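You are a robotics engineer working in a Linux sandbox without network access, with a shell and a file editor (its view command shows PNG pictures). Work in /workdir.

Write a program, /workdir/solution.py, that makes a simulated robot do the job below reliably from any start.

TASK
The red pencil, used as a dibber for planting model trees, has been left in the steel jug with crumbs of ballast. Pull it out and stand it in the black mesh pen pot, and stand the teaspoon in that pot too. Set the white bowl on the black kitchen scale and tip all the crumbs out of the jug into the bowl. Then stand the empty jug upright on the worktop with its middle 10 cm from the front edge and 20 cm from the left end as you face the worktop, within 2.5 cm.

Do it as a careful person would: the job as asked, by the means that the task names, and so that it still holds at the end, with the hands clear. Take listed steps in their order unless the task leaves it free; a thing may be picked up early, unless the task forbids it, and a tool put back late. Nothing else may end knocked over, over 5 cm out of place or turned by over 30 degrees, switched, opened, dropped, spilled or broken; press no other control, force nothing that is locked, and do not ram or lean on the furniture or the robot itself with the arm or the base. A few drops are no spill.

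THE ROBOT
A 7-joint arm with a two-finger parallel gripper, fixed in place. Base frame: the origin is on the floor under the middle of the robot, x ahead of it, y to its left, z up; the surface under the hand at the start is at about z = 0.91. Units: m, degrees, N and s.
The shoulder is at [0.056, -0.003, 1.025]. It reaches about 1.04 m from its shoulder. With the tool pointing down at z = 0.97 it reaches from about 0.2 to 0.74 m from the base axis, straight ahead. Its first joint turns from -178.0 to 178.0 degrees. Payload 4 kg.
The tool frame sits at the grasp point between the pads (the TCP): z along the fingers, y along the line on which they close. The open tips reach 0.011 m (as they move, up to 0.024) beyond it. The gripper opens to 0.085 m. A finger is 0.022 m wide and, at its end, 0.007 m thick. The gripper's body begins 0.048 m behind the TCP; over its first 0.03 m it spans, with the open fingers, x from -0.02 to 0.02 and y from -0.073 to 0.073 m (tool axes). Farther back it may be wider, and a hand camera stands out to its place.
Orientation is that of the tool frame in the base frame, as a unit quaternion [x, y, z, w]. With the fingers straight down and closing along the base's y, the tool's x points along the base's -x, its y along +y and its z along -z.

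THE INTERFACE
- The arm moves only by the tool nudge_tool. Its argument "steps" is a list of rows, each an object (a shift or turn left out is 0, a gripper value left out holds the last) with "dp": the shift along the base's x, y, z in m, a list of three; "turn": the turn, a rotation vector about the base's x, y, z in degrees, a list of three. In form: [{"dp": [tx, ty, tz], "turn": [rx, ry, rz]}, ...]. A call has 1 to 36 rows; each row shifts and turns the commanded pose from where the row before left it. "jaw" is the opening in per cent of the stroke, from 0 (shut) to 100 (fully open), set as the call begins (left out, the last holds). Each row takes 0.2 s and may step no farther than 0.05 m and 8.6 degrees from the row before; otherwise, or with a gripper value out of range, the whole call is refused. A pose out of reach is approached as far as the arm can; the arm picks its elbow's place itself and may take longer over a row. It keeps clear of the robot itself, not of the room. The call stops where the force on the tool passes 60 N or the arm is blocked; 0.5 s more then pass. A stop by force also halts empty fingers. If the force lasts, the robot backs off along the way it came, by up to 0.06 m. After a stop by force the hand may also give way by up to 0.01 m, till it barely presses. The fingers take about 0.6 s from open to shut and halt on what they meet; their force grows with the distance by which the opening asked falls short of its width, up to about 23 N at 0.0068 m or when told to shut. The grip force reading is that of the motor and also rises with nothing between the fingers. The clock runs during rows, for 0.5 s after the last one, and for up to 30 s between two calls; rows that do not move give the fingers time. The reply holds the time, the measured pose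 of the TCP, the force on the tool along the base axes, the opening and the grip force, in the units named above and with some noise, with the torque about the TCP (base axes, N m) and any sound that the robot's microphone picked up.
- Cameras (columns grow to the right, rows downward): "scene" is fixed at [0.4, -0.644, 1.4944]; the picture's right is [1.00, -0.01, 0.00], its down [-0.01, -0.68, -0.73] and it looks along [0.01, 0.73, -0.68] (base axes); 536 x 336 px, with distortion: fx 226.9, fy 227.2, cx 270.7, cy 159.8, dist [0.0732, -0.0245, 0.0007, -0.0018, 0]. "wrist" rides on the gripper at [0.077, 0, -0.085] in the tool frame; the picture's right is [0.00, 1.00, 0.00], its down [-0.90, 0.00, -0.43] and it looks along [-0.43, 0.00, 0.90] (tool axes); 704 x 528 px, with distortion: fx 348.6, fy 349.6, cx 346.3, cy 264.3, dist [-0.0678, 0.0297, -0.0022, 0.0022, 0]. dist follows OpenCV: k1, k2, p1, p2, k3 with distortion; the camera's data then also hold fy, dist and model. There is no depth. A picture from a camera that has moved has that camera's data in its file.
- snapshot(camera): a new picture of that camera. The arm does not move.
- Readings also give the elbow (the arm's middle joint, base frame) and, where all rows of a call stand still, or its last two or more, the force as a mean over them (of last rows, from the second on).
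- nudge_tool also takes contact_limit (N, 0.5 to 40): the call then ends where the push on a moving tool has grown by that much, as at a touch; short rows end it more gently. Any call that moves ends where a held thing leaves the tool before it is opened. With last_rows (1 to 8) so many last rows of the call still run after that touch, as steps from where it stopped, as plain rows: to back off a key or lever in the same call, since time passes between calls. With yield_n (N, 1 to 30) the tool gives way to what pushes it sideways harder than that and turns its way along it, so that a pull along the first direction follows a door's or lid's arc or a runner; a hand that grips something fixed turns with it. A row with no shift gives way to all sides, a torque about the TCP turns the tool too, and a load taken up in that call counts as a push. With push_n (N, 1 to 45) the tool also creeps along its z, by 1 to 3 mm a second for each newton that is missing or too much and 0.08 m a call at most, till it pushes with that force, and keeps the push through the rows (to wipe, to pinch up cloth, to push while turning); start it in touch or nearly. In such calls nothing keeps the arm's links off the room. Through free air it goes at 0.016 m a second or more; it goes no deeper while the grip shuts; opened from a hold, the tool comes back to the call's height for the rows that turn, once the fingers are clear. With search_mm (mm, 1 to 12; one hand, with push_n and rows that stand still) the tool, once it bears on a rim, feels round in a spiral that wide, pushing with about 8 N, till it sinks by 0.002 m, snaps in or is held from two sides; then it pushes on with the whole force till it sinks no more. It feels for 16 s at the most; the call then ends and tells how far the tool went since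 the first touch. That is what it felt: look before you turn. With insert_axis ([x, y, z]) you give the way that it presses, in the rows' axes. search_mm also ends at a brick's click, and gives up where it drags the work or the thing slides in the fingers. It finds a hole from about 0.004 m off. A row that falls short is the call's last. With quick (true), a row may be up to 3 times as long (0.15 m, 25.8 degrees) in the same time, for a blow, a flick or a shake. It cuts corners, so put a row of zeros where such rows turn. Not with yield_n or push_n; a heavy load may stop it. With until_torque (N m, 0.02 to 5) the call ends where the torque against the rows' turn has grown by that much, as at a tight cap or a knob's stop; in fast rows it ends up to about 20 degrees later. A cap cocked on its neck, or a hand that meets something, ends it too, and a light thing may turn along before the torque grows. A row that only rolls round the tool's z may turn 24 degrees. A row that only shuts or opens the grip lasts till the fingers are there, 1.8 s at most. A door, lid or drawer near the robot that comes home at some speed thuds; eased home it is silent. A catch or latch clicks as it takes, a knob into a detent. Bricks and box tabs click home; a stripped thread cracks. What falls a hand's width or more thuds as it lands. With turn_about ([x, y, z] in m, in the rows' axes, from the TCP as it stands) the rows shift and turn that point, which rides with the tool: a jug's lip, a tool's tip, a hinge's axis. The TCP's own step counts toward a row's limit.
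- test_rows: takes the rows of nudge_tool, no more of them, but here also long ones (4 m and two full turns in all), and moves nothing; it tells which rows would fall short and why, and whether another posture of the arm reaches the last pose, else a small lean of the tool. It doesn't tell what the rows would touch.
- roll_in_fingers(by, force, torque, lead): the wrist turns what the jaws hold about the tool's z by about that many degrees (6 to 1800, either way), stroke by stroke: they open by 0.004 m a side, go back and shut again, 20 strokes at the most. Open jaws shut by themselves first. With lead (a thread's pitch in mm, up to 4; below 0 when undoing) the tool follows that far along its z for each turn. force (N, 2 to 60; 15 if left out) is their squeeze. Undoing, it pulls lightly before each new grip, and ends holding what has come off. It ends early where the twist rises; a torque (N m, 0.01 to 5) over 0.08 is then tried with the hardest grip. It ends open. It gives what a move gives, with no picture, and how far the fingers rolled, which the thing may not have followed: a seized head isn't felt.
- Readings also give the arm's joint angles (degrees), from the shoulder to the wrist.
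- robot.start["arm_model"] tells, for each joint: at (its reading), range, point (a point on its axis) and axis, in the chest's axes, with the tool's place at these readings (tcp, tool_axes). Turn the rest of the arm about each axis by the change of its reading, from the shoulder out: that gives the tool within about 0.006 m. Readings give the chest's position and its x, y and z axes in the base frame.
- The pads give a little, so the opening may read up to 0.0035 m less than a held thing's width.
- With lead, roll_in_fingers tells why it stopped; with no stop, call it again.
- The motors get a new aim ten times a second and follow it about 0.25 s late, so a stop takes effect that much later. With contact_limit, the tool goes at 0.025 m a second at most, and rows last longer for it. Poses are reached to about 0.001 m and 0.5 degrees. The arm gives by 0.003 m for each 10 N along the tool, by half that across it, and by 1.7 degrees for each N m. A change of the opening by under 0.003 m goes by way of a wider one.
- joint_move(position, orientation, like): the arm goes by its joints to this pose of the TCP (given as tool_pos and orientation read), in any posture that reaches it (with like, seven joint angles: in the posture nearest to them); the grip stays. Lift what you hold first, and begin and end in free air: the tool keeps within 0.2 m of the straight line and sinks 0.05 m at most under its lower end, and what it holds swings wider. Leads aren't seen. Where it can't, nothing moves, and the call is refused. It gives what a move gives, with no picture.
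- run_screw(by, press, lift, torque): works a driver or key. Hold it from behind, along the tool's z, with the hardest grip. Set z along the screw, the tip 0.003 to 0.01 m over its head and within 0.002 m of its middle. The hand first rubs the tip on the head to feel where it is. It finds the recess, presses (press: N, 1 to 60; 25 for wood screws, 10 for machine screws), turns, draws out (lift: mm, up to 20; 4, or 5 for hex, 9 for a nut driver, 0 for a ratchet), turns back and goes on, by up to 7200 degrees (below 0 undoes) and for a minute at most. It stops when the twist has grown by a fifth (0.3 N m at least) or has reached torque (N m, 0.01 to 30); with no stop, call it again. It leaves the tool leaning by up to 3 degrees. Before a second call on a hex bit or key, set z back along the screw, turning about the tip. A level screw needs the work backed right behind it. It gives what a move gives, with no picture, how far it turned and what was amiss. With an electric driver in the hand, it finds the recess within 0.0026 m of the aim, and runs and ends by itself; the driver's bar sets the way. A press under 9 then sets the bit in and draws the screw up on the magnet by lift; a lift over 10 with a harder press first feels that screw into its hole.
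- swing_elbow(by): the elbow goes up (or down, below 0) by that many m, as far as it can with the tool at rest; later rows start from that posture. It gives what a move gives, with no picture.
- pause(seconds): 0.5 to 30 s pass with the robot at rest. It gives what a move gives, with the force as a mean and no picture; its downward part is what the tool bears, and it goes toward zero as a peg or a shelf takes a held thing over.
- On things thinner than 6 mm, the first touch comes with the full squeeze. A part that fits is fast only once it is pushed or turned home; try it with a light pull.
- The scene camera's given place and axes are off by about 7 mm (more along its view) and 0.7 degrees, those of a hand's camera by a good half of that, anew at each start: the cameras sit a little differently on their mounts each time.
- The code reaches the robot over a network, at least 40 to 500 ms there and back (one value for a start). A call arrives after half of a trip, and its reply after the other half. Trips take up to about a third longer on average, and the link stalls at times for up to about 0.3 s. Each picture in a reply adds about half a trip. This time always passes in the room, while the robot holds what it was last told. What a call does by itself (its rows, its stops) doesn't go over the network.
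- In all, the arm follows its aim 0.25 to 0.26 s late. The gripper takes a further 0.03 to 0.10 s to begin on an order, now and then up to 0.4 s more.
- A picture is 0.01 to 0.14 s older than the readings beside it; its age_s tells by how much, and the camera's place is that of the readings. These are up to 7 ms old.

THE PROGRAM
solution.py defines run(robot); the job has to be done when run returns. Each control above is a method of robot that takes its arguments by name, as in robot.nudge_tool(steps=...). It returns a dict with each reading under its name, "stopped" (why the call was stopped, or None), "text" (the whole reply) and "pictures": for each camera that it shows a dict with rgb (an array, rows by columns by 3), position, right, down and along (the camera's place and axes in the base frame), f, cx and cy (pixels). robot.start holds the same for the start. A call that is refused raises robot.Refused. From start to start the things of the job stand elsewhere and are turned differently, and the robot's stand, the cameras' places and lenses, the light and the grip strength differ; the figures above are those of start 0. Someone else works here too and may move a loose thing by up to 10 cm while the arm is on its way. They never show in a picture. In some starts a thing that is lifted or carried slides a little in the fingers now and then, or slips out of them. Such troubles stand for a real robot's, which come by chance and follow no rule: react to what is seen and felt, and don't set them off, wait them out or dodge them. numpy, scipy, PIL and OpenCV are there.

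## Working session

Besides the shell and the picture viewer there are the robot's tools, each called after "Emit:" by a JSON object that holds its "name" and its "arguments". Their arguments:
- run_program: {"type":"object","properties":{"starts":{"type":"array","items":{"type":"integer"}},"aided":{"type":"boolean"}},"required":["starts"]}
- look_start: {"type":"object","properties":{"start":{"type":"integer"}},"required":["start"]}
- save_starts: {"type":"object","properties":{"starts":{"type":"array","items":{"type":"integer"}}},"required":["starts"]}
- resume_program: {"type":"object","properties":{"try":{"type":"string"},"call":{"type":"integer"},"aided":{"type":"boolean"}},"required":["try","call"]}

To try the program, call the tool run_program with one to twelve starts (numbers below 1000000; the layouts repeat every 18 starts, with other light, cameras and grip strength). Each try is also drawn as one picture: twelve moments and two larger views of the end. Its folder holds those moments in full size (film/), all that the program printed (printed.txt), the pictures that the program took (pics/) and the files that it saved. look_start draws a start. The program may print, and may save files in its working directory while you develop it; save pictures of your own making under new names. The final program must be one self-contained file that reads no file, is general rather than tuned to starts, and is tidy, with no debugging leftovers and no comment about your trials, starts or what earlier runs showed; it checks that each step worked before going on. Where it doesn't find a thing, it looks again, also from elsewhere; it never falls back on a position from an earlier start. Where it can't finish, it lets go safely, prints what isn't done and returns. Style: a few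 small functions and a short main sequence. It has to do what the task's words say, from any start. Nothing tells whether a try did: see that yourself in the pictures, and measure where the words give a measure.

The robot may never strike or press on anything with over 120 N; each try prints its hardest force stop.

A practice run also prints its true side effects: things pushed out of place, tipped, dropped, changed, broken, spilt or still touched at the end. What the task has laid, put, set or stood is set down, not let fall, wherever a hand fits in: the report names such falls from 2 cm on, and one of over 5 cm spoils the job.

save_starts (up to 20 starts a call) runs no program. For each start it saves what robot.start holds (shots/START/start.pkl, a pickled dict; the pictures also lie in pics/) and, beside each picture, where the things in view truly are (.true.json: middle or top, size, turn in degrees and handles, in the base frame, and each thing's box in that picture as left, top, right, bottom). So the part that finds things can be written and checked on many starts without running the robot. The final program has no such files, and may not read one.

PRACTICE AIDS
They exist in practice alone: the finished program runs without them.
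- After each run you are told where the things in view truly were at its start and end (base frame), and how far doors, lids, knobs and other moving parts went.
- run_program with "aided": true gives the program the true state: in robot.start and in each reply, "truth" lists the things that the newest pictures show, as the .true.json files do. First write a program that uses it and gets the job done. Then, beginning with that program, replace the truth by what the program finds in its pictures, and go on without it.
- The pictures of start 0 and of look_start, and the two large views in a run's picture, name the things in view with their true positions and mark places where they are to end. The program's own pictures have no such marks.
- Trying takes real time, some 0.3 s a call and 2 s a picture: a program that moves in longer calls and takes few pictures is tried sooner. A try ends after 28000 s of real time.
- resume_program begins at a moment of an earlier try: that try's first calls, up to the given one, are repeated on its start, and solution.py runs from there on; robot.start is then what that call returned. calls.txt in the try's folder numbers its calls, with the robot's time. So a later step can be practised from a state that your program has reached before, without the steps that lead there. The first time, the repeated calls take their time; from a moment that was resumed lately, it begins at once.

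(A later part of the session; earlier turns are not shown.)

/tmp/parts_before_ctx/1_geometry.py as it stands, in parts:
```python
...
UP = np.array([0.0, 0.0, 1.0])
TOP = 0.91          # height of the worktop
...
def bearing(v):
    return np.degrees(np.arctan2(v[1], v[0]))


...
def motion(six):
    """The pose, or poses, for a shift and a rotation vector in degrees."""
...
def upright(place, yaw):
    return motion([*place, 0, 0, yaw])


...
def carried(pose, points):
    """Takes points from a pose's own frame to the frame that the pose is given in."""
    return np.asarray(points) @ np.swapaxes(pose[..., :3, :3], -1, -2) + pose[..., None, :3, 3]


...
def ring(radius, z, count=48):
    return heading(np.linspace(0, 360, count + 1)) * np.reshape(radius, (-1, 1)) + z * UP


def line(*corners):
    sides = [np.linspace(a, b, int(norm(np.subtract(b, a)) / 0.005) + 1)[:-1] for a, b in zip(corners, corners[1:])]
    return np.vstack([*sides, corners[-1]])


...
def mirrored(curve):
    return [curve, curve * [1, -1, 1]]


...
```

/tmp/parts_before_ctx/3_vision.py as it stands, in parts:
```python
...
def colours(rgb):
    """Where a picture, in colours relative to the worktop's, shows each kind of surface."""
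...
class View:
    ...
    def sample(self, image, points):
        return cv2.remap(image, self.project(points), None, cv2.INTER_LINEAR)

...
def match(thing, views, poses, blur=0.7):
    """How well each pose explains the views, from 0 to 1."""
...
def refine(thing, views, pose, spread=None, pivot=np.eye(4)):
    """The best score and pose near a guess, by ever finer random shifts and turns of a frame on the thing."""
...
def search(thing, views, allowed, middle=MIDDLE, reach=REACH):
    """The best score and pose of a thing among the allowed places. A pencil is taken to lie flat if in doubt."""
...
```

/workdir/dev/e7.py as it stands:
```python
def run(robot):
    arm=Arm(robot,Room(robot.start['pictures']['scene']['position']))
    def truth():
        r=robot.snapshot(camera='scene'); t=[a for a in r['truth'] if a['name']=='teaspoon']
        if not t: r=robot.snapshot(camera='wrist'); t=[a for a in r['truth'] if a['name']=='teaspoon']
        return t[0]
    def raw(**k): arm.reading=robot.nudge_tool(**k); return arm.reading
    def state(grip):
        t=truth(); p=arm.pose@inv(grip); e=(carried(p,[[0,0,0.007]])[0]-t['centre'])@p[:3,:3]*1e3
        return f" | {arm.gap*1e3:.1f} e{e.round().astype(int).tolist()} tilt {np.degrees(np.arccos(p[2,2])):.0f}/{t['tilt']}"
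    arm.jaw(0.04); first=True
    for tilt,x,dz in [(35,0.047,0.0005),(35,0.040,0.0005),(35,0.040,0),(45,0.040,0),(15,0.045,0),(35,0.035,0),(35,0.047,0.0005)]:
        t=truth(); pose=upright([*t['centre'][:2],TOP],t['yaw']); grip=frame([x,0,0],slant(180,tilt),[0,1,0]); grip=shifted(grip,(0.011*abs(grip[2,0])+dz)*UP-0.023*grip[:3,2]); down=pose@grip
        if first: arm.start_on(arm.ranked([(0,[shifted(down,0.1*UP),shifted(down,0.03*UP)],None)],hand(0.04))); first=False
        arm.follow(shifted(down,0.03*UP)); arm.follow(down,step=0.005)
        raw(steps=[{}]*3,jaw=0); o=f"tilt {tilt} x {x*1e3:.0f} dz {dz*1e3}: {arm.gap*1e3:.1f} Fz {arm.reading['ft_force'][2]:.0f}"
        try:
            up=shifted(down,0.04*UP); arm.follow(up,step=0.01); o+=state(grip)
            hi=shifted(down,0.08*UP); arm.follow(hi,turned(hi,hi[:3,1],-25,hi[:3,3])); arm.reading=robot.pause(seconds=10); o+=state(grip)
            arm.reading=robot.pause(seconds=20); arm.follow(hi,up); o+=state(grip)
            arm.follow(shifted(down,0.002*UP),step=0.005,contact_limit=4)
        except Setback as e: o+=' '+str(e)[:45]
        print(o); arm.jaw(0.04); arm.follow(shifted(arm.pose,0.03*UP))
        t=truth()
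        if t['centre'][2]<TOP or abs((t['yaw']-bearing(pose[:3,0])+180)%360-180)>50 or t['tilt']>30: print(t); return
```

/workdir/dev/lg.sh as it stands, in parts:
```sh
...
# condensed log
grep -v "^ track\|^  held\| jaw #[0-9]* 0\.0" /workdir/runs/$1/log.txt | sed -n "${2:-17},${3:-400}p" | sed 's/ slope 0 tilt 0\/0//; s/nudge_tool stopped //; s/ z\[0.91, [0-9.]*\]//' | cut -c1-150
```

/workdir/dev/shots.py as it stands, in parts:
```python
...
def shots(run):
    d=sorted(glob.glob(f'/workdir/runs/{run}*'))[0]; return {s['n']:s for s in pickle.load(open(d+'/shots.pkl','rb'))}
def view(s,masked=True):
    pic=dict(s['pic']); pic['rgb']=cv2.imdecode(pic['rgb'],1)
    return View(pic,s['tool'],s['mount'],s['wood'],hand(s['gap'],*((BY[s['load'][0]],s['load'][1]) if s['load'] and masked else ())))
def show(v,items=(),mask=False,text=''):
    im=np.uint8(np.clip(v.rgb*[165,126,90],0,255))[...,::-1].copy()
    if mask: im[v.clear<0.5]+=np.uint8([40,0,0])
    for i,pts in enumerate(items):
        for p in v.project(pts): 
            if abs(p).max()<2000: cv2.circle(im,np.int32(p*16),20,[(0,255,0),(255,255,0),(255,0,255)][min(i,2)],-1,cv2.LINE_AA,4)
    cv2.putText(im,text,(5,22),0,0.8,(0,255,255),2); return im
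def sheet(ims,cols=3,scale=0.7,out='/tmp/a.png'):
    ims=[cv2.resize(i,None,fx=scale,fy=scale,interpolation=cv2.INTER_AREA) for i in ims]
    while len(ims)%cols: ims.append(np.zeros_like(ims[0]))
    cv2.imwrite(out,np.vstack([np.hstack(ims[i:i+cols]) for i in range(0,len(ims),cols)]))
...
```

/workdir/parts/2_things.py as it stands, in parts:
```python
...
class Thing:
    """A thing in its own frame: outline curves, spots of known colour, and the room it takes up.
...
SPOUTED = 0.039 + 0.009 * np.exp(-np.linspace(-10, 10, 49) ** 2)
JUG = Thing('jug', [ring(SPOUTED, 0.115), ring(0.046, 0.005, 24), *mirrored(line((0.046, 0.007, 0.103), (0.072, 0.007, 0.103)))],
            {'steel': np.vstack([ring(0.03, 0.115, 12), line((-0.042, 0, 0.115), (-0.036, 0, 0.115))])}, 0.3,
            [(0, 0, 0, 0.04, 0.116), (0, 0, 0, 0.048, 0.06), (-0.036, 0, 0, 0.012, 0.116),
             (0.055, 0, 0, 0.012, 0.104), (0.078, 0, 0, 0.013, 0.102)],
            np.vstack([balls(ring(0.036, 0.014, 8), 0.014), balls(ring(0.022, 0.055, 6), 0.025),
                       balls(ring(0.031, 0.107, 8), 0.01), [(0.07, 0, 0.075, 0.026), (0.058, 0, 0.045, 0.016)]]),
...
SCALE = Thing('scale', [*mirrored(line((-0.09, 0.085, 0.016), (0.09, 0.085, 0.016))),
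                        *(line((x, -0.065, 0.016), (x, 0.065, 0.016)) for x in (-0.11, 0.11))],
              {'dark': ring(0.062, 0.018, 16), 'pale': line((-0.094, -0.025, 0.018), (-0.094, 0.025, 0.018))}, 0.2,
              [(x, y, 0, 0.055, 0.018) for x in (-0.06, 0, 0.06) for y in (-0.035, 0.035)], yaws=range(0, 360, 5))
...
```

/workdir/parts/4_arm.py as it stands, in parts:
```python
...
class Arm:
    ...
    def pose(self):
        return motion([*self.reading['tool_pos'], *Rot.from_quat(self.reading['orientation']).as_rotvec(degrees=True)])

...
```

Emit:
{"name": "run_program", "arguments": {"starts": [0,2,4,8], "aided": true}}

```text
start 0: the program ran to its end; ended at 511 s after 237 calls; force stops 0; side effects: none; picture: runs/035_start0/film.png
truly, at the start (base frame, m): pencil middle [0.667, 0.398, 0.914], turned -131.0 degrees; pen pot middle [0.419, 0.038, 0.959], turned 137.0 degrees; teaspoon middle [0.453, -0.458, 0.917], turned -18.0 degrees; mixing bowl middle [0.554, -0.187, 0.944], turned -175.0 degrees; kitchen scale pan top [0.616, 0.05, 0.928], turned -90.0 degrees; ballast jug middle [0.748, 0.25, 0.968], turned -40.0 degrees; hobby cupboard worktop top [0.688, -0.5, 0.91], turned -90.0 degrees; kitchen scale tare button middle [0.512, -0.005, 0.929], slid to -0.0 (shut 0.0, open 0.002); kitchen scale middle [0.598, 0.05, 0.919], turned -90.0 degrees
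truly, at the end (base frame, m): pencil middle [0.426, 0.024, 0.986], turned -60.0 degrees; pen pot middle [0.419, 0.038, 0.959], turned 137.0 degrees; teaspoon middle [0.417, 0.063, 0.981], turned -30.0 degrees; mixing bowl middle [0.618, 0.049, 0.962], turned 168.0 degrees; ballast jug middle [0.486, 0.392, 0.968], turned -41.0 degrees; hobby cupboard worktop top [0.688, -0.5, 0.91], turned -90.0 degrees; small enamel tin middle [0.62, 0.448, 1.018], turned 180.0 degrees; small enamel tin middle [0.62, 0.448, 0.946], turned 180.0 degrees
truly, parts that move: kitchen scale tare button slides from 0 (shut) to 2 (open) mm: -0 at the start, -0 to -0 on the way, -0 at the end
Setback: the jug has shifted too far in the fingers.
All done.
calls 237 real 755s cpu 133s

start 2: the program ran to its end; ended at 596 s after 290 calls; force stops 0; side effects: none; picture: runs/035_start2/film.png
truly, at the start (base frame, m): pencil middle [0.617, 0.348, 0.914], turned -131.0 degrees; pen pot middle [0.498, 0.204, 0.959], turned 88.0 degrees; teaspoon middle [0.354, -0.473, 0.917], turned -103.0 degrees; mixing bowl middle [0.658, -0.359, 0.944], turned 89.0 degrees; kitchen scale pan top [0.566, 0.0, 0.928], turned -90.0 degrees; ballast jug middle [0.701, 0.196, 0.968], turned -40.0 degrees; hobby cupboard worktop top [0.638, -0.55, 0.91], turned -90.0 degrees; small enamel tin middle [0.57, 0.398, 1.018], turned 180.0 degrees; kitchen scale tare button middle [0.462, -0.055, 0.929], slid to -0.0 (shut 0.0, open 0.002); kitchen scale middle [0.548, 0.0, 0.919], turned -90.0 degrees
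truly, at the end (base frame, m): pencil middle [0.512, 0.195, 0.986], turned -29.0 degrees; pen pot middle [0.498, 0.204, 0.959], turned 88.0 degrees; teaspoon middle [0.516, 0.218, 0.98], turned 174.0 degrees; mixing bowl middle [0.585, 0.004, 0.962], turned 130.0 degrees; ballast jug middle [0.437, 0.353, 0.968], turned 20.0 degrees; hobby cupboard worktop top [0.638, -0.55, 0.91], turned -90.0 degrees; small enamel tin middle [0.57, 0.398, 1.018], turned 180.0 degrees; small enamel tin middle [0.57, 0.398, 0.946], turned 180.0 degrees
truly, parts that move: kitchen scale tare button slides from 0 (shut) to 2 (open) mm: -0 at the start, -0 to -0 on the way, -0 at the end
Setback: the pencil slipped out of the fingers.
Setback: the jug has shifted too far in the fingers.
All done.
calls 290 real 880s cpu 148s

start 4: the program ran to its end; ended at 446 s after 215 calls; force stops 0; side effects: none; picture: runs/035_start4/film.png
truly, at the start (base frame, m): pencil middle [0.667, 0.348, 0.914], turned -131.0 degrees; pen pot middle [0.45, 0.168, 0.959], turned 174.0 degrees; teaspoon middle [0.437, -0.441, 0.917], turned 137.0 degrees; mixing bowl middle [0.681, -0.213, 0.944], turned 63.0 degrees; kitchen scale pan top [0.616, 0.0, 0.928], turned -90.0 degrees; ballast jug middle [0.732, 0.19, 0.968], turned -40.0 degrees; hobby cupboard worktop top [0.688, -0.55, 0.91], turned -90.0 degrees; small enamel tin middle [0.62, 0.398, 1.018], turned 180.0 degrees; small enamel tin middle [0.62, 0.398, 0.946], turned 180.0 degrees; kitchen scale tare button middle [0.512, -0.055, 0.929], slid to -0.0 (shut 0.0, open 0.002); kitchen scale middle [0.598, 0.0, 0.919], turned -90.0 degrees
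truly, at the end (base frame, m): pencil middle [0.464, 0.159, 0.985], turned -36.0 degrees; pen pot middle [0.45, 0.168, 0.959], turned 174.0 degrees; teaspoon middle [0.461, 0.176, 0.977], turned 73.0 degrees; mixing bowl middle [0.623, 0.0, 0.962], turned 66.0 degrees; kitchen scale pan top [0.616, 0.0, 0.928], turned -90.0 degrees; ballast jug middle [0.479, 0.359, 0.968], turned 81.0 degrees; hobby cupboard worktop top [0.688, -0.55, 0.91], turned -90.0 degrees; small enamel tin middle [0.62, 0.398, 1.018], turned 180.0 degrees; small enamel tin middle [0.62, 0.398, 0.946], turned 180.0 degrees; kitchen scale middle [0.598, 0.0, 0.919], turned -90.0 degrees; kitchen scale tare button middle [0.512, -0.055, 0.929], slid to -0.0 (shut 0.0, open 0.002)
truly, parts that move: kitchen scale tare button slides from 0 (shut) to 2 (open) mm: -0 at the start, -0 to -0 on the way, -0 at the end
All done.
calls 215 real 666s cpu 110s

start 8: the program ran to its end; ended at 491 s after 242 calls; force stops 0; side effects: none; picture: runs/035_start8/film.png
truly, at the start (base frame, m): pencil middle [0.717, 0.348, 0.914], turned -131.0 degrees; pen pot middle [0.491, 0.196, 0.959], turned 3.0 degrees; teaspoon middle [0.538, -0.391, 0.917], turned -22.0 degrees; mixing bowl middle [0.637, -0.211, 0.944], turned -66.0 degrees; kitchen scale pan top [0.666, 0.0, 0.928], turned -90.0 degrees; ballast jug middle [0.633, 0.235, 0.968], turned -40.0 degrees; hobby cupboard worktop top [0.738, -0.55, 0.91], turned -90.0 degrees; kitchen scale tare button middle [0.562, -0.055, 0.929], slid to -0.0 (shut 0.0, open 0.002); kitchen scale middle [0.648, 0.0, 0.919], turned -90.0 degrees
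truly, at the end (base frame, m): pencil middle [0.507, 0.196, 0.986], turned -19.0 degrees; pen pot middle [0.49, 0.195, 0.959], turned 3.0 degrees; teaspoon middle [0.509, 0.178, 0.98], turned -162.0 degrees; mixing bowl middle [0.667, -0.001, 0.962], turned -46.0 degrees; kitchen scale pan top [0.666, 0.0, 0.928], turned -90.0 degrees; ballast jug middle [0.525, 0.366, 0.968], turned 81.0 degrees; hobby cupboard worktop top [0.738, -0.55, 0.91], turned -90.0 degrees; small enamel tin middle [0.67, 0.398, 1.018], turned 180.0 degrees; small enamel tin middle [0.67, 0.398, 0.946], turned 180.0 degrees; kitchen scale middle [0.648, 0.0, 0.919], turned -90.0 degrees
truly, parts that move: kitchen scale tare button slides from 0 (shut) to 2 (open) mm: -0 at the start, -0 to -0 on the way, -0 at the end; top left hobby cupboard drawer slides from 0 (shut) to 475 (open) mm: 0 at the start, 0 to 0 on the way, 0 at the end; second left hobby cupboard drawer slides from 0 (shut) to 475 (open) mm: 0 at the start, 0 to 0 on the way, 0 at the end; left hobby cupboard cupboard door turns from 0 (shut) to 94 (open) degrees: 0 at the start, 0 to 0 on the way, 0 at the end
Setback: the jug was in the way of the pencil.
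All done.
calls 242 real 743s cpu 126s
```

```bash
cd /workdir; for s in 0 2; do echo == $s; awk '/search bowl n1/{f=1} f' runs/035_start$s/log.txt | grep -v "^ track\| jaw #[0-9]* 0\.0" | sed 's/ slope 0 tilt 0\/0//; s/nudge_tool stopped //' | cut -c1-140 | sed -n '8,80p'; done
```

```text
== 0
   stop 149 in row 14: touch F [-0.4 -0.4 -3.0]
 touch #149 -4.5 [-0.4 -0.4 -3.0] [-2.5 16 -0.1 106 -13 39 -59]
 go #153 t329 n9 c-1.4 [568 50 1159] 0/16 [5.1 16 -1.9 69 2.3 80 -7.0]
 search bowl n1 0.64 [618 48 928] err[0.2 -0.7 0.0] yaw 0/168 z[0.928, 0.996]
 go #157 t336 n6 c-1.0 [646 251 1174] 9/30 [27 24 -0.2 59 10 67 -30]
 search jug n1 0.43 [732 262 910] err[0.3 -1.3 0.0] yaw -41/-40 z[0.91, 1.026]
 go #161 t355 n6 c3.7 [705 265 1128] -5/74 [39 28 -0.5 97 104 44 -125]
 jaw #170 0 -> 77.6
 load #173 jug 0.13 gap 77.6 grip [0.0 0.0 102] 36/74 err[0.5 -0.7 -0.2] yaw -40/-40 z[0.948, 1.065]
   REFUSED joint_move it found no way there; nothing moved
 go #177 t384 n27 c7.1 [577 8.3 1148] -31/74 [31 10 -0.6 121 95 60 -123]
SETBACK 179 the jug has shifted too far in the fingers
 go #182 t394 n46 c-4.7 [527 -201 1069] -84/66 [11 29 1.4 101 68 78 -128]
   stop 184 in row 15: touch F [0.1 0.6 0.6]
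 touch #184 -6.9 [0.1 0.6 0.6] [12 33 2.1 104 70 75 -135]
 go #188 t411 n12 c-1.3 [495 -165 1190] -44/16 [-17 11 -0.9 70 7.7 85 -29]
 search jug n1 0.50 [528 -193 910] err[-0.3 -0.2 0.0] yaw -118/-118 z[0.91, 1.026]
 go #192 t429 n6 c4.3 [528 -168 1130] -91/66 [14 29 1.3 87 62 91 -119]
 jaw #201 0 -> 78.3
 load #204 jug 0.06 gap 78.3 grip [0.0 0.0 102] 27/66 err[-0.2 -0.5 2.3] yaw -118/-118 z[0.945, 1.061]
 go #206 t451 n27 c7.7 [467 78 1148] -32/66 [51 2.9 -3.0 120 72 74 -114]
 load #208 jug 0.06 gap 78.3 grip [0.0 0.0 102] 27/66 err[1.1 -0.1 1.1] yaw -57/-57 slope 2 tilt 5/5 z[1.039, 1.168]
  held #210 jug gap 78.3 err[1.1 -0.2 1.7] yaw -57/-57 slope 2 tilt 5/5 z[1.039, 1.168]
  pour #212 elbow 1.42>1.42 -48/73 [43 19 9.2 107 78 72 -75] [0.2 -0.6 -3.0]
  pour #213 elbow 1.39>1.39 -53/82 [45 30 10 106 82 80 -63] [-0.8 1.2 -2.9]
  pour #214 elbow 1.34>1.34 -59/88 [46 42 11 100 79 87 -45] [-0.3 0.6 -3.2]
  pour #215 elbow 1.29>1.29 -63/95 [46 50 12 92 78 94 -20] [0.6 -0.3 -3.7]
  pour #216 elbow 1.25>1.25 -67/101 [46 57 13 85 79 100 0.5] [-0.3 0.2 -2.7]
  pour #218 elbow 1.29>1.29 -64/95 [46 50 12 91 78 94 -19] [0.5 -0.8 -1.4]
  pour #219 elbow 1.33>1.33 -59/88 [46 42 11 100 79 87 -45] [-0.2 -0.1 -1.0]
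  pour #220 elbow 1.39>1.39 -53/82 [45 30 11 106 82 80 -63] [0.3 -0.3 -1.8]
  pour #221 elbow 1.42>1.42 -48/73 [43 19 9.7 106 78 72 -75] [-0.8 -0.3 -3.2]
  pour #222 elbow 1.44>1.44 -33/66 [39 7.5 10 115 81 54 -107] [0.2 -0.1 -2.8]
 load #224 jug 0.09 gap 78.3 grip [0.0 0.0 102] 27/66 err[1.4 -0.4 1.5] yaw -57/-58 slope 2 tilt 6/6 z[1.039, 1.169]
 crumbs False
 go #226 t492 n15 c1.3 [471 405 1054] -13/66 [74 34 0.4 93 72 73 -124]
 load #228 jug 0.11 gap 78.3 grip [0.0 0.0 102] 27/66 err[1.0 -0.1 1.3] yaw -40/-40 z[0.95, 1.067]
   stop 231 in row 9: touch F [-0.2 -0.4 -0.1]
 touch #231 0.3 [-0.2 -0.4 -0.1] [74 38 0.9 95 74 71 -130]
 go #235 t510 n8 c-1.3 [422 406 1190] 2/16 [54 27 -1.9 47 14 96 -53]
 search jug n1 0.45 [470 405 910] err[-0.6 -1.0 0.0] yaw -41/-41 z[0.91, 1.026]
== 2
 load #191 bowl 0.06 gap 10.3 grip [-70 0.0 54] -0/22 err[-2.8 -2.6 -1.6] yaw 40/130 slope 0 tilt 0/3 z[0.968, 1.044]
  held #193 bowl gap 10.3 err[-2.8 -2.7 -1.7] yaw 40/130 slope 0 tilt 0/3 z[0.968, 1.044]
   stop 196 in row 12: touch F [0.1 -0.5 -2.0]
 touch #196 -2.7 [0.1 -0.5 -2.0] [-18 17 -0.5 103 -24 50 -18]
 go #200 t403 n6 c-1.5 [529 2.9 1166] 0/16 [-0.4 10 -0.8 75 0.2 79 -0.2]
 search bowl n1 0.48 [584 4.1 928] err[-1.0 0.1 0.0] yaw 0/130 z[0.928, 0.996]
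 go #204 t410 n7 c-0.9 [594 199 1178] 8/30 [24 15 -1.3 73 10 64 -29]
 search jug n1 0.43 [686 209 910] err[0.7 -0.8 0.0] yaw -41/-40 z[0.91, 1.026]
 go #208 t432 n5 c4.9 [663 215 1130] -14/66 [41 23 0.8 97 82 48 -109]
 jaw #217 0 -> 78.6
 load #220 jug 0.11 gap 78.6 grip [0.0 0.0 102] 27/66 err[0.5 -0.5 -2.1] yaw -41/-40 z[0.951, 1.069]
 go #223 t461 n18 c8.9 [679 -113 1147] 73/66 [-43 57 -28 33 137 -101 -83]
 load #225 jug 0.09 gap 77.4 grip [3.1 1.6 105] 27/66 err[-1.4 1.5 0.5] yaw 48/42 slope 2 tilt 5/5 z[1.038, 1.166]
  held #227 jug gap 77.4 err[-1.4 1.5 0.5] yaw 48/42 slope 2 tilt 5/5 z[1.038, 1.166]
 go #229 t470 n18 c8.0 [641 -6.1 1151] 88/66 [-36 53 -31 42 139 -103 -78]
 load #231 jug 0.11 gap 77.4 grip [3.1 1.6 105] 27/66 err[-1.5 1.9 0.0] yaw 63/57 slope 2 tilt 5/5 z[1.04, 1.169]
  held #233 jug gap 77.4 err[-1.4 1.9 0.0] yaw 63/57 slope 2 tilt 5/5 z[1.04, 1.169]
  pour #235 elbow 1.32>1.32 73/73 [-50 46 -40 69 134 -80 -30] [0.0 -0.3 -2.8]
  pour #236 elbow 1.30>1.30 67/82 [-59 50 -48 83 128 -69 5.7] [0.2 -0.1 -2.8]
  pour #237 elbow 1.28>1.28 57/84 [-68 54 -56 100 122 -52 47] [-0.2 0.4 -2.1]
  pour #238 elbow 1.21>1.21 44/88 [-78 64 -73 117 102 -27 98] [0.9 0.2 -2.6]
  pour #239 elbow 1.22>1.22 33/94 [-76 64 -65 131 61 -42 162] [-0.9 0.5 -2.2]
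   stop 242 swing_elbow t: 497.2
tool_pos: [0.5905, -0.0073, 1.0708]
orientation: [0.075, 0.714, 0.531, 0.45]
ft_force: [0.1, -0.4, -1.6]
moment: [0.04, 0.06, -0.01]
finger_gap: 0.0774
gripper_force: 37.7
joint angles: [-50. F [0.1 -0.4 -1.6]
  pour #242 elbow 1.20>1.35 44/88 [-50 38 -20 119 85 -72 101] [0.1 -0.4 -1.6]
  pour #243 elbow 1.35>1.35 57/84 [-47 41 -18 101 101 -77 57] [-0.9 -0.6 -1.5]
  pour #244 elbow 1.34>1.34 67/82 [-42 42 -16 84 109 -86 15] [0.2 -0.1 -1.7]
  pour #245 elbow 1.34>1.34 73/73 [-36 41 -11 69 116 -92 -22] [0.0 0.5 -1.9]
  pour #246 elbow 1.29>1.29 88/66 [-28 51 -5.0 42 120 -110 -72] [1.2 -0.3 -2.8]
 load #248 jug 0.14 gap 77.0 grip [5.3 2.7 110] 27/66 err[-0.8 2.8 -0.1] yaw 63/56 slope 2 tilt 5/4 z[1.036, 1.164]
 crumbs False
 go #250 t516 n27 c2.4 [424 346 1062] 87/66 [9.0 20 -1.6 118 98 -63 -47]
SETBACK 252 the jug has shifted too far in the fingers
 go #255 t525 n16 c-4.4 [721 233 1082] 67/66 [-2.8 40 0.3 76 105 -63 -72]
   stop 257 in row 26: touch F [0.1 0.0 0.9]
 touch #257 -16.8 [0.1 0.0 0.9] [-3.6 44 -1.1 80 101 -60 -63]
 go #261 t546 n10 c-0.6 [627 220 1178] 8/30 [25 20 -1.0 65 9.7 66 -28]
 search jug n1 0.46 [717 224 910] err[1.0 0.1 0.0] yaw 34/34 z[0.91, 1.026]
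 go #265 t556 n6 c1.5 [692 229 1129] -11/66 [39 25 0.8 94 84 44 -107]
 jaw #274 0 -> 79.0
 load #277 jug 0.19 gap 79.0 grip [-1.3 1.3 103] -45/64 err[1.1 0.8 0.1] yaw 34/33 slope 1 tilt 2/0 z[0.949, 1.065]
 go #279 t577 n14 c1.4 [418 346 1054] -25/64 [77 33 0.5 94 62 83 -128]
 load #281 jug 0.19 gap 79.0 grip [-1.3 1.3 103] -45/64 err[1.6 0.5 -0.2] yaw 20/19 slope 0 tilt 0/2 z[0.949, 1.071]
   stop 284 in row 10: touch F [-0.9 0.1 -0.2]
 touch #284 -1.2 [-0.9 0.1 -0.2] [78 36 0.7 98 63 80 -134]
 go #288 t594 n8 c-1.3 [368 347 1196] 0/16 [56 14 -0.9 64 13 93 -56]
 search jug n1 0.48 [417 346 910] err[-0.0 0.4 0.0] yaw 20/20 z[0.91, 1.026]
```

```bash
cd /workdir/dev && grep -n "scale" ../runs/035_start2/log.txt | cut -c1-140; OMP_NUM_THREADS=1 python - <<'EOF'
from shots import *
ims=[]
for run,ns in (('035_start0',(173,179,204)),('035_start2',(225,248,252))):
    S=shots(run)
    for n in ns:
        s=S[n]; t=s['truth'].get('ballast jug'); th,g=s['load']; p=s['tool']@inv(g)
        print(run,n,'gap',s['gap'],'truth',t and (t['centre'],t['yaw'],t.get('tilt'),t['foot_top_z']),'est',carried(p,[[0.021,0,0.058]])[0]*1e3,bearing(p[:3,0]),np.degrees(np.arccos(p[2,2])),s['moment'])
        ims.append(show(view(s),[carried(p,JUG.points)],text=str(n)))
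sheet(ims)
EOF
```

```text
9: search scale n6 0.61 [549 -0.0 910] 
93: search scale n1 0.31 [562 -0.2 910] err[14 -0.2 0.0] yaw 0/-90 slope 0 tilt 0/0 z[0.91, 0.928]
107: track #193 scale 0.08 vis 0.46 err[13 -0.1 0.0] yaw -0/-90 slope 0 tilt 0/0 z[0.91, 0.928]
035_start0 173 gap 0.0776 truth ([0.748, 0.25, 1.007], -40.0, 0, [0.948, 1.065]) est [ 748.5  249.3 1006.8] -39.48154785453801 0.039572156970358 [0.01, 0.02, -0.01]
035_start0 179 gap 0.0767 truth ([0.587, -0.015, 1.1], -64.0, 6, [1.033, 1.166]) est [ 584.4  -13.8 1105.4] -65.91810744563439 5.089583498444855 [0.01, 0.0, 0.0]
035_start0 204 gap 0.0783 truth ([0.518, -0.211, 1.003], -118.0, 0, [0.945, 1.061]) est [ 517.7 -211.5 1005.3] -117.6731354992127 0.09695835219788625 [0.0, 0.03, 0.0]
035_start2 225 gap 0.0774 truth ([0.698, -0.103, 1.102], 42.0, 5, [1.038, 1.166]) est [ 697.3  -98.1 1105.3] 48.11591611843963 4.961762259051247 [0.02, 0.04, -0.03]
035_start2 248 gap 0.077 truth ([0.657, 0.003, 1.1], 56.0, 4, [1.036, 1.164]) est [ 655.7    8.3 1105.4] 63.19999870919192 5.322972901581215 [-0.01, -0.01, 0.03]
035_start2 252 gap 0.077 truth ([0.436, 0.353, 1.005], 53.0, 1, [0.946, 1.064]) est [ 434.8  358.7 1010. ] 60.02509864851019 0.17799121456570555 [0.03, 0.0, 0.02]
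```

View /tmp/a.png

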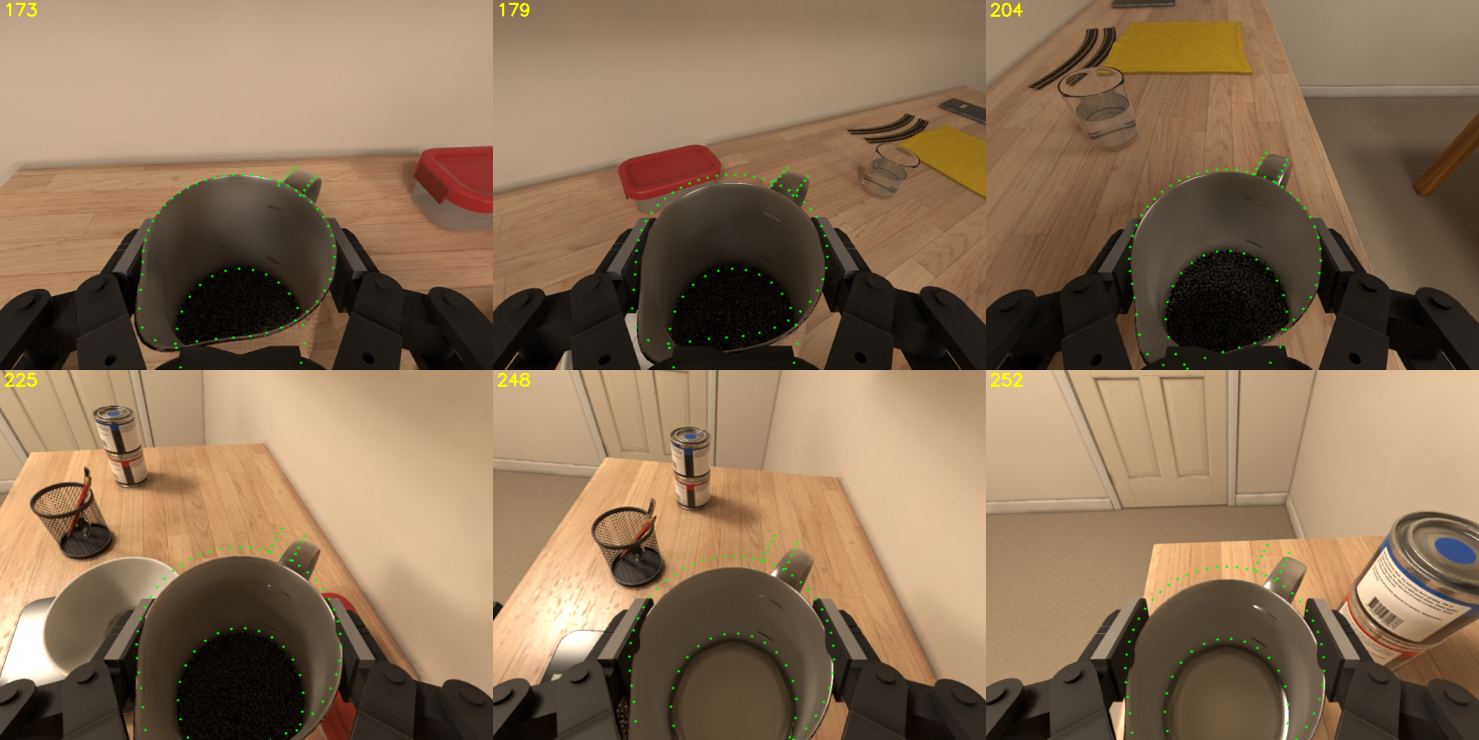

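```bash
cd /workdir/dev && grep -h "search scale n1" ../runs/03[25]_start*/log.txt ../runs/02[456]*/log.txt | cut -c1-80; OMP_NUM_THREADS=1 python - <<'EOF'
from shots import *
import re
ims=[]
for run in ('035_start2','035_start0','035_start4'):
    S=shots(run); L=open(f'/workdir/runs/{run}/log.txt').read().split('\n'); i=[k for k,l in enumerate(L) if 'search scale n1' in l][0]
    n=int(re.search(r'#(\d+)',L[i-1])[1])+2; s=S[n]; v=view(s); t=s['truth']['kitchen scale']; tp=upright([*t['centre'][:2],TOP],0)
    sc,p=search(SCALE,[v],lambda q:np.ones(len(q),bool),tp[:3,3],(0.2,0.2))
    print(run,sc,(p-tp)[:3,3]*1e3,'at truth',refine(SCALE,[v],tp,[0.001,0.001,0,0,0,1])[0])
    ims.append(show(v,[carried(p,SCALE.points),carried(p,np.vstack(list(SCALE.spots.values())))],text=str(n)))
sheet(ims)
EOF
```

```text
 search scale n1 0.44 [549 -50 910] err[0.7 -0.4 0.0] yaw -0/-90 slope 0 tilt 0/
 search scale n11 0.65 [549 0.2 910] 
 search scale n11 0.65 [549 0.2 910] 
 search scale n11 0.62 [546 0.2 910] 
 search scale n11 0.64 [550 0.1 910] 
 search scale n11 0.64 [549 0.2 910] 
 search scale n11 0.65 [549 0.2 910] 
 search scale n1 0.35 [549 0.3 910] err[0.8 0.3 0.0] yaw -0/-90 slope 0 tilt 0/0
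 search scale n1 0.30 [647 -0.2 910] err[-1.1 -0.2 0.0] yaw -0/-90 slope 0 tilt 
 search scale n1 0.36 [599 50 910] err[1.1 -0.4 0.0] yaw -0/-90 slope 0 tilt 0/0
 search scale n1 0.31 [562 -0.2 910] err[14 -0.2 0.0] yaw 0/-90 slope 0 tilt 0/0
 search scale n1 0.35 [599 0.2 910] err[0.8 0.2 0.0] yaw -1/-90 slope 0 tilt 0/0
 search scale n1 0.31 [647 0.0 910] err[-0.6 0.0 0.0] yaw 0/-90 slope 0 tilt 0/0
 search scale n1 0.07 [489 -0.4 910] err[-59 -0.4 0.0] yaw 179/-90 slope 0 tilt 
 search scale n1 0.05 [493 -0.7 910] err[-55 -0.7 0.0] yaw -175/-90 slope 0 tilt
 search scale n1 0.07 [595 -77 910] err[47 -77 0.0] yaw -74/-90 slope 0 tilt 0/0
 search scale n1 0.05 [493 -0.7 910] err[-55 -0.7 0.0] yaw -175/-90 slope 0 tilt
 search scale n1 0.44 [598 0.1 910] err[0.2 0.1 0.0] yaw -0/-90 slope 0 tilt 0/0
 search scale n1 0.43 [549 -50 910] err[0.8 -0.0 0.0] yaw -0/-90 slope 0 tilt 0/
 search scale n1 0.35 [550 -50 910] err[1.5 -0.3 0.0] yaw 0/-90 slope 0 tilt 0/0
 search scale n1 0.33 [549 -0.5 910] err[1.0 -0.5 0.0] yaw -0/-90 slope 0 tilt 0
035_start2 0.30578974 [14.1 -0.2  0. ] at truth 0.28675982
035_start0 0.37123007 [-0.2 -0.2  0. ] at truth 0.37171435
035_start4 0.35449928 [0.8 0.3 0. ] at truth 0.35418504
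```

View /tmp/a.png

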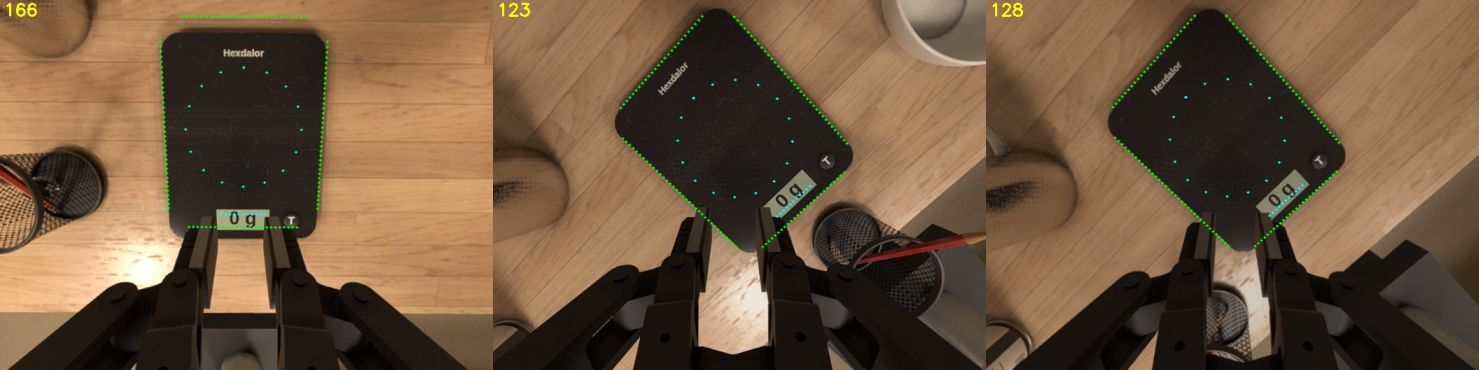

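```bash
cd /workdir/dev && cat > t_scale.py <<'EOF'
from shots import *
import re,os
cases=[]
for d in sorted(glob.glob('/workdir/runs/0[23]*/log.txt')):
    run=d.split('/')[3]
    if not os.path.exists(d.replace('log.txt','shots.pkl')): continue
    L=open(d).read().split('\n'); I=[k for k,l in enumerate(L) if 'search scale n1 ' in l]
    if not I: continue
    S=shots(run)
    for i in I[:2]:
        m=re.search(r'#(\d+)',L[i-1]); n=int(m[1])+2 if m else 0
        if n in S and 'kitchen scale' in S[n]['truth']: cases.append((run,view(S[n]),upright([*S[n]['truth']['kitchen scale']['centre'][:2],TOP],0)))
xs=np.arange(-0.112,-0.066,0.002); ys=np.arange(-0.04,0.041,0.004)
g=np.dstack([*np.meshgrid(xs,ys,indexing='ij'),np.full((len(xs),len(ys)),0.018)])
m=np.mean([v.sample(v.colours['pale'],g+tp[:3,3]) for _,v,tp in cases],0)
for x,r in zip(xs,m): print(f'{x*1e3:.0f}',''.join(str(min(int(a*10),9)) for a in r))
def mk(spots): return Thing('scale', [*mirrored(line((-0.09, 0.085, 0.016), (0.09, 0.085, 0.016))),*(line((x, -0.065, 0.016), (x, 0.065, 0.016)) for x in (-0.11, 0.11))],spots,0.2,yaws=range(0,360,5))
new=mk({'dark': np.vstack([ring(0.062, 0.018, 16),line((-0.1055,-0.02,0.018),(-0.1055,0.02,0.018)),line((-0.072,-0.02,0.018),(-0.072,0.02,0.018))]), 'pale': np.vstack(mirrored(line((-0.096, 0.023, 0.018), (-0.08, 0.023, 0.018),(-0.08,0.01,0.018))))})
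for run,v,tp in cases:
    o=run
    for th in (SCALE,new):
        sc,p=search(th,[v],lambda q:np.ones(len(q),bool),tp[:3,3],(0.2,0.2)); o+=f' | {sc:.2f} {(p-tp)[:2,3]*1e3} {bearing(p[:3,0]):.0f}'
    print(o)
EOF
OMP_NUM_THREADS=1 python t_scale.py
```

```text
-112 000000000000000000000
-110 000000000000000000000
-108 000000000000000000000
-106 000000000000000000000
-104 000000000000000000000
-102 000000000000000000000
-100 000000000000000000000
-98 000445887777777886000
-96 000578994999999998000
-94 000578902999999998000
-92 000568909999999999000
-90 000568900899009999000
-88 000568909299409999000
-86 000579909099929999000
-84 000799909198929999000
-82 000999904799829999000
-80 000999971999509999000
-78 000999999999009999000
-76 000999999999899999000
-74 000344433434334433000
-72 000000000000000000000
-70 000000000000000000000
-68 000000000000000000000
025_start10 | 0.44 [0.2 0.2] -0 | 0.45 [-0.3 -0.2] -0
025_start15 | 0.43 [0.8 0. ] -0 | 0.46 [ 0.1 -0.4] -0
025_start15 | 0.35 [ 1.6 -0.3] 0 | 0.36 [ 4.7 -0.2] 0
026_start12 | 0.33 [ 1.  -0.5] -0 | 0.34 [-0.1 -0.6] 0
032_start15 | 0.44 [ 0.8 -0.4] -0 | 0.46 [ 0.1 -0.6] -0
032_start3 | 0.35 [0.8 0.3] -0 | 0.32 [-0.  0.] 0
032_start8 | 0.30 [-1.1 -0.2] -0 | 0.31 [ 4.7 -0.3] 0
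035_start0 | 0.37 [-0.2 -0.2] -1 | 0.40 [-0.4 -0.6] 0
035_start2 | 0.31 [14.1 -0.2] 0 | 0.32 [ 4.2 -0.2] 0
035_start4 | 0.35 [0.8 0.3] -0 | 0.38 [-0.3 -0.3] 1
035_start8 | 0.31 [-0.6 -0. ] 0 | 0.30 [ 4.8 -0.2] 0
```

```bash
cd /workdir/dev && python - <<'EOF'
import re
s=open('t_scale.py').read()
s=re.sub(r"new=mk\(.*\n","new=mk({'dark': ring(0.062, 0.018, 16), 'pale': np.vstack(mirrored(line((-0.097, 0.012, 0.018), (-0.097, 0.023, 0.018), (-0.076, 0.023, 0.018))))})\n",s)
s=s.replace("for x,r in zip(xs,m): print","for x,r in []: print")
open('t_scale.py','w').write(s)
EOF
OMP_NUM_THREADS=1 python t_scale.py
cat > t_held.py <<'EOF'
from shots import *
import os
from multiprocessing import Pool
cv2.setNumThreads(1)
def coarse(views,pose,grip):
    slides=np.linspace(-0.012,0.012,13); slips=np.array(list(product(slides,[0],slides,[0],range(-60,61,2),[0])))
    poses=pose@grip@motion(slips)@inv(grip); sc=match(JUG,views,poses,2.5)/(1+norm(slips/[0.03,1,0.03,1,90,1],axis=1)**2)
    return poses[sc.argmax()] if sc.max()>1.3*sc[len(sc)//2]+0.03 else pose
HJ=Thing('jug',[ring(SPOUTED,0.115,48),ring(0.046,0.005,48),*mirrored(line((0.046,0.007,0.103),(0.072,0.007,0.103)))],{'not red':ring(0.03,0.115,12)},0)
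def fine(views,pose,grip,th=HJ):
    slides=np.linspace(-0.012,0.012,13); slips=np.array(list(product(slides,[0],slides,[0],range(-40,41,2),[0])))
    poses=pose@grip@motion(slips)@inv(grip); sc=match(th,views,poses,2.5)/(1+norm(slips/[0.05,1,0.05,1,90,1],axis=1)**2)
    return refine(th,views,poses[sc.argmax()],[0.002,0.001,0.002,1,2,4],upright(0.1*UP,0))
def one(run):
    out=[]; seen=set()
    for n,s in shots(run).items():
        t=s['truth'].get('ballast jug')
        if s['load'] and s['load'][0]=='jug' and t and n-2 not in seen:
            seen.add(n); g=s['load'][1]; p=s['tool']@inv(g); v=[view(s,False)]
            d=lambda q:f"{(carried(q,[[0.021,0,0.058]])[0]-t['centre'])*1e3} y{(bearing(q[:3,0])-t['yaw']+180)%360-180:.0f} t{np.degrees(np.arccos(min(q[2,2],1)))-t['tilt']:.0f}"
            sc,q=fine(v,p,g)
            out.append(f"{run} {n} was {d(p):28s} coarse {d(coarse(v,p,g)):28s} fine {sc:.2f} {d(q)}")
    return '\n'.join(out)
if __name__=='__main__':
    with Pool(2) as p: print('\n'.join(p.map(one,['026_start12','032_start3','032_start8','032_start15','035_start0','035_start2','035_start4','035_start8'])))
EOF
time OMP_NUM_THREADS=1 python t_held.py
```

```text
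025_start10 | 0.44 [0.2 0.2] -0 | 0.46 [-0.4 -0.1] -0
025_start15 | 0.43 [0.8 0. ] -0 | 0.46 [ 0.1 -0.3] -0
025_start15 | 0.35 [ 1.6 -0.3] 0 | 0.38 [-0.3 -0.2] -0
026_start12 | 0.33 [ 1.  -0.5] -0 | 0.34 [-0.5 -0.5] -1
032_start15 | 0.44 [ 0.8 -0.4] -0 | 0.46 [ 0.1 -0.6] -0
032_start3 | 0.35 [0.8 0.3] -0 | 0.32 [ 0.8 -0.4] 1
032_start8 | 0.30 [-1.1 -0.2] -0 | 0.30 [-0.9 -0.4] 0
035_start0 | 0.37 [-0.2 -0.2] -1 | 0.40 [ 0.1 -0.8] 0
035_start2 | 0.31 [14.1 -0.2] 0 | 0.29 [-0.  -0.1] 0
035_start4 | 0.35 [0.8 0.3] -0 | 0.38 [-0.1 -0.4] 1
035_start8 | 0.31 [-0.6 -0. ] 0 | 0.30 [-0.9  0.2] -0
026_start12 171 was [0.5 1.3 1.1] y0 t-1         coarse [0.5 1.3 1.1] y0 t-1         fine 0.16 [ 0.5  1.4 -1. ] y-1 t0
026_start12 175 was [0.5 0.2 0.9] y0 t-0         coarse [0.5 0.2 0.9] y0 t-0         fine 0.15 [-0.3 -0.2  0.1] y-1 t-1
026_start12 184 was [0.5 0.4 1.3] y1 t0          coarse [0.5 0.4 1.3] y1 t0          fine 0.20 [-0.5 -0.4  1. ] y-1 t-0
026_start12 188 was [ 0.2 -0.2  2.2] y0 t-1      coarse [ 0.2 -0.2  2.2] y0 t-1      fine 0.19 [-0.7 -1.2 -0. ] y-2 t1
032_start3 177 was [ 0.2 -1.1 -1.2] y-1 t0      coarse [ 0.2 -1.1 -1.2] y-1 t0      fine 0.15 [ 2.4 -1.9 -0.5] y-1 t2
032_start3 187 was [-4.4 -4.7 -4. ] y0 t-9      coarse [ 1.5  0.8 -0.6] y-2 t1      fine 0.18 [1.8 0.5 1.3] y-2 t3
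032_start3 213 was [ 1.1 -0.3  0.6] y-3 t-1     coarse [ 1.1 -0.3  0.6] y-3 t-1     fine 0.17 [10.6  7.7  1. ] y-3 t14
032_start3 217 was [1.9 0.  0.3] y-3 t0         coarse [1.9 0.  0.3] y-3 t0         fine 0.15 [ 2.2  2.4 -0.6] y-1 t1
032_start3 226 was [ 1.3 -0.8 -0.5] y-4 t-0     coarse [ 1.3 -0.8 -0.5] y-4 t-0     fine 0.18 [ 1.   0.2 -1.1] y-2 t-0
032_start3 232 was [-0.  -1.1 -0. ] y-3 t0      coarse [-0.  -1.1 -0. ] y-3 t0      fine 0.19 [-0.2  0.7  0.4] y-1 t0
032_start8 51 was [ 0.1 -0.6 -0. ] y-1 t-1     coarse [ 0.1 -0.6 -0. ] y-1 t-1     fine 0.16 [ 1.1 -0.8  0.9] y-1 t0
032_start8 55 was [2.1 0.1 2.9] y4 t-1         coarse [ 2.3  0.  -1.5] y4 t-1      fine 0.14 [ 1.9 -4.3 -1.8] y-1 t2
032_start8 58 was [ 2.7  0.8 -1.2] y4 t-1      coarse [ 2.7  0.8 -1.2] y4 t-1      fine 0.13 [ 1.7 -3.1 -2.9] y-3 t-0
032_start8 239 was [-0.1 -0.6  0.1] y-2 t-1     coarse [-0.1 -0.6  0.1] y-2 t-1     fine 0.13 [ 0.4 -0.9  0.3] y-1 t0
032_start8 245 was [-6.3 -4.7 -3. ] y-1 t-11    coarse [-11.2  -7.1  -7.4] y-1 t-5  fine 0.15 [ 1.5  0.7 -4.1] y-2 t-1
032_start8 251 was [ 0.1 -1.9 -8.5] y-3 t-0     coarse [ 0.1 -1.9 -8.5] y-3 t-0     fine 0.15 [-0.4 -1.1 -4.1] y-2 t-1
032_start8 277 was [0.3 0.8 0.4] y0 t0          coarse [0.3 0.8 0.4] y0 t0          fine 0.20 [0.4 0.4 0.8] y0 t0
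032_start8 281 was [0.4 0.7 0.1] y1 t-0         coarse [0.4 0.7 0.1] y1 t-0         fine 0.18 [0.5 0.3 0.3] y1 t-0
032_start8 287 was [0.1 0.2 0.6] y1 t-0         coarse [0.1 0.2 0.6] y1 t-0         fine 0.18 [ 0.2 -0.1  0.9] y1 t-0
032_start8 296 was [ 1.8 -0.2  1.6] y-3 t0      coarse [ 1.8 -0.2  1.6] y-3 t0      fine 0.18 [0.7 0.3 0.3] y0 t-0
032_start8 300 was [0.7 2.7 5. ] y-6 t-1        coarse [ 0.4  3.5 -0.6] y-6 t1      fine 0.18 [-2.3  4.2 -4. ] y0 t1
032_start8 304 was [ 0.3  2.9 -1.2] y-6 t-1     coarse [ 0.3  2.9 -1.2] y-6 t-1     fine 0.19 [-2.6  3.3 -4.4] y1 t-1
032_start15 179 was [ 0.3 -0.9 -0.6] y-1 t0      coarse [ 0.3 -0.9 -0.6] y-1 t0      fine 0.17 [-0.1 -0.9  0.5] y-0 t1
032_start15 185 was [1.7 1.7 0.9] y2 t-0         coarse [1.7 1.7 0.9] y2 t-0         fine 0.16 [ 5.4 -1.1  0.1] y-3 t1
032_start15 194 was [2.5 2.3 2.9] y5 t1          coarse [ 0.8  1.5 -0.7] y5 t1       fine 0.18 [ 0.6 -0.7  0.7] y-1 t0
032_start15 198 was [-1.5  1.4 -0.4] y5 t0       coarse [-1.5  1.4 -0.4] y5 t0       fine 0.20 [ 1.1  2.  -0.5] y-1 t1
035_start0 173 was [ 0.5 -0.7 -0.2] y1 t0       coarse [ 0.5 -0.7 -0.2] y1 t0       fine 0.15 [ 2.  -0.4 -0.9] y-2 t2
035_start0 179 was [-2.6  1.2  5.4] y-2 t-1     coarse [ 3.7 -3.  -0.6] y-2 t4      fine 0.14 [ 2.  -2.4 -1.5] y-1 t3
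035_start0 204 was [-0.3 -0.5  2.3] y0 t0       coarse [-0.3 -0.5  2.3] y0 t0       fine 0.19 [-0.9 -0.2  1.5] y-1 t1
035_start0 208 was [ 1.1 -0.1  1.1] y-0 t0      coarse [ 1.1 -0.1  1.1] y-0 t0      fine 0.17 [ 8.7 -4.4 -3.2] y-3 t5
035_start0 224 was [ 1.3 -0.5  1.5] y1 t-0      coarse [ 1.3 -0.5  1.5] y1 t-0      fine 0.20 [ 0.4 -1.2  0.4] y-0 t-0
035_start0 228 was [ 1.  -0.2  1.3] y-0 t0      coarse [ 1.  -0.2  1.3] y-0 t0      fine 0.20 [-0.1 -0.5  0.1] y-1 t0
035_start2 220 was [ 0.4 -0.5 -2.1] y-1 t0      coarse [ 0.4 -0.5 -2.1] y-1 t0      fine 0.16 [ 1.5 -1.7  0.9] y-1 t3
035_start2 225 was [-0.7  4.9  3.3] y6 t-0      coarse [-1.4  1.5  0.5] y6 t-0      fine 0.15 [-0.5 -0.5  2.3] y0 t-0
035_start2 231 was [-1.4  1.8  0. ] y6 t0       coarse [-1.4  1.8  0. ] y6 t0       fine 0.17 [1.1 1.8 0.4] y-1 t0
035_start2 248 was [-1.3  5.3  5.4] y7 t1       coarse [-0.8  2.9 -0. ] y7 t1       fine 0.20 [0.7 1.1 0. ] y-0 t0
035_start2 252 was [-1.2  5.7  5. ] y7 t-1      coarse [-1.   8.2 -9.2] y7 t-1      fine 0.20 [ -1.4   8.3 -10.1] y10 t1
035_start2 277 was [-2.2  1.4  0.4] y1 t0       coarse [1.1 0.8 0.1] y1 t2          fine 0.24 [-0.3  0.9  0.9] y1 t0
035_start2 281 was [ 1.7  0.5 -0.2] y1 t-2      coarse [ 1.7  0.5 -0.2] y1 t-2      fine 0.22 [0.  0.7 1.3] y0 t-0
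035_start4 179 was [ 1.5 -0.6 -0.3] y-1 t0      coarse [ 1.5 -0.6 -0.3] y-1 t0      fine 0.17 [ 1.9 -1.4  0.4] y-2 t2
035_start4 184 was [1.4 1.7 0.1] y-1 t-0        coarse [1.4 1.7 0.1] y-1 t-0        fine 0.15 [ 1.9  2.7 -1.2] y-1 t1
035_start4 200 was [ 1.3  1.  -0.1] y-1 t-0     coarse [ 1.3  1.  -0.1] y-1 t-0     fine 0.19 [ 0.7 -0.2  0.7] y-2 t1
035_start4 204 was [ 0.4  1.6 -0.1] y-1 t0      coarse [ 0.4  1.6 -0.1] y-1 t0      fine 0.17 [-0.1  1.  -0.6] y-0 t1
035_start8 51 was [ 0.9 -0.2 -0.4] y-1 t0      coarse [ 0.9 -0.2 -0.4] y-1 t0      fine 0.16 [ 0.2 -0.2  0.4] y-1 t1
035_start8 55 was [ 0.9 -1.1  0.1] y-1 t0      coarse [ 0.9 -1.1  0.1] y-1 t0      fine 0.15 [ 0.4 -0.8  1.1] y-0 t1
035_start8 207 was [ 0.4 -0.5 -0.8] y-2 t0      coarse [ 0.4 -0.5 -0.8] y-2 t0      fine 0.12 [ 0.5 -0.7 -0. ] y-2 t1
035_start8 212 was [ 0.1 -3.6 -1.8] y-2 t-4     coarse [ 0.1 -3.6 -1.8] y-2 t-4     fine 0.13 [ 1.1  1.6 -1. ] y-2 t1
035_start8 228 was [-0.1 -3.9 -1.2] y-1 t-4     coarse [-0.1 -3.9 -1.2] y-1 t-4     fine 0.19 [ 0.7 -0.5  1.2] y-1 t0
035_start8 232 was [ 1.9 -3.  -1.9] y-1 t-8     coarse [ 1.9 -3.  -1.9] y-1 t-8     fine 0.17 [ 0.5  0.4 -0.3] y-1 t0
real	0m21.455s
user	0m32.529s
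sys	0m2.145s
```

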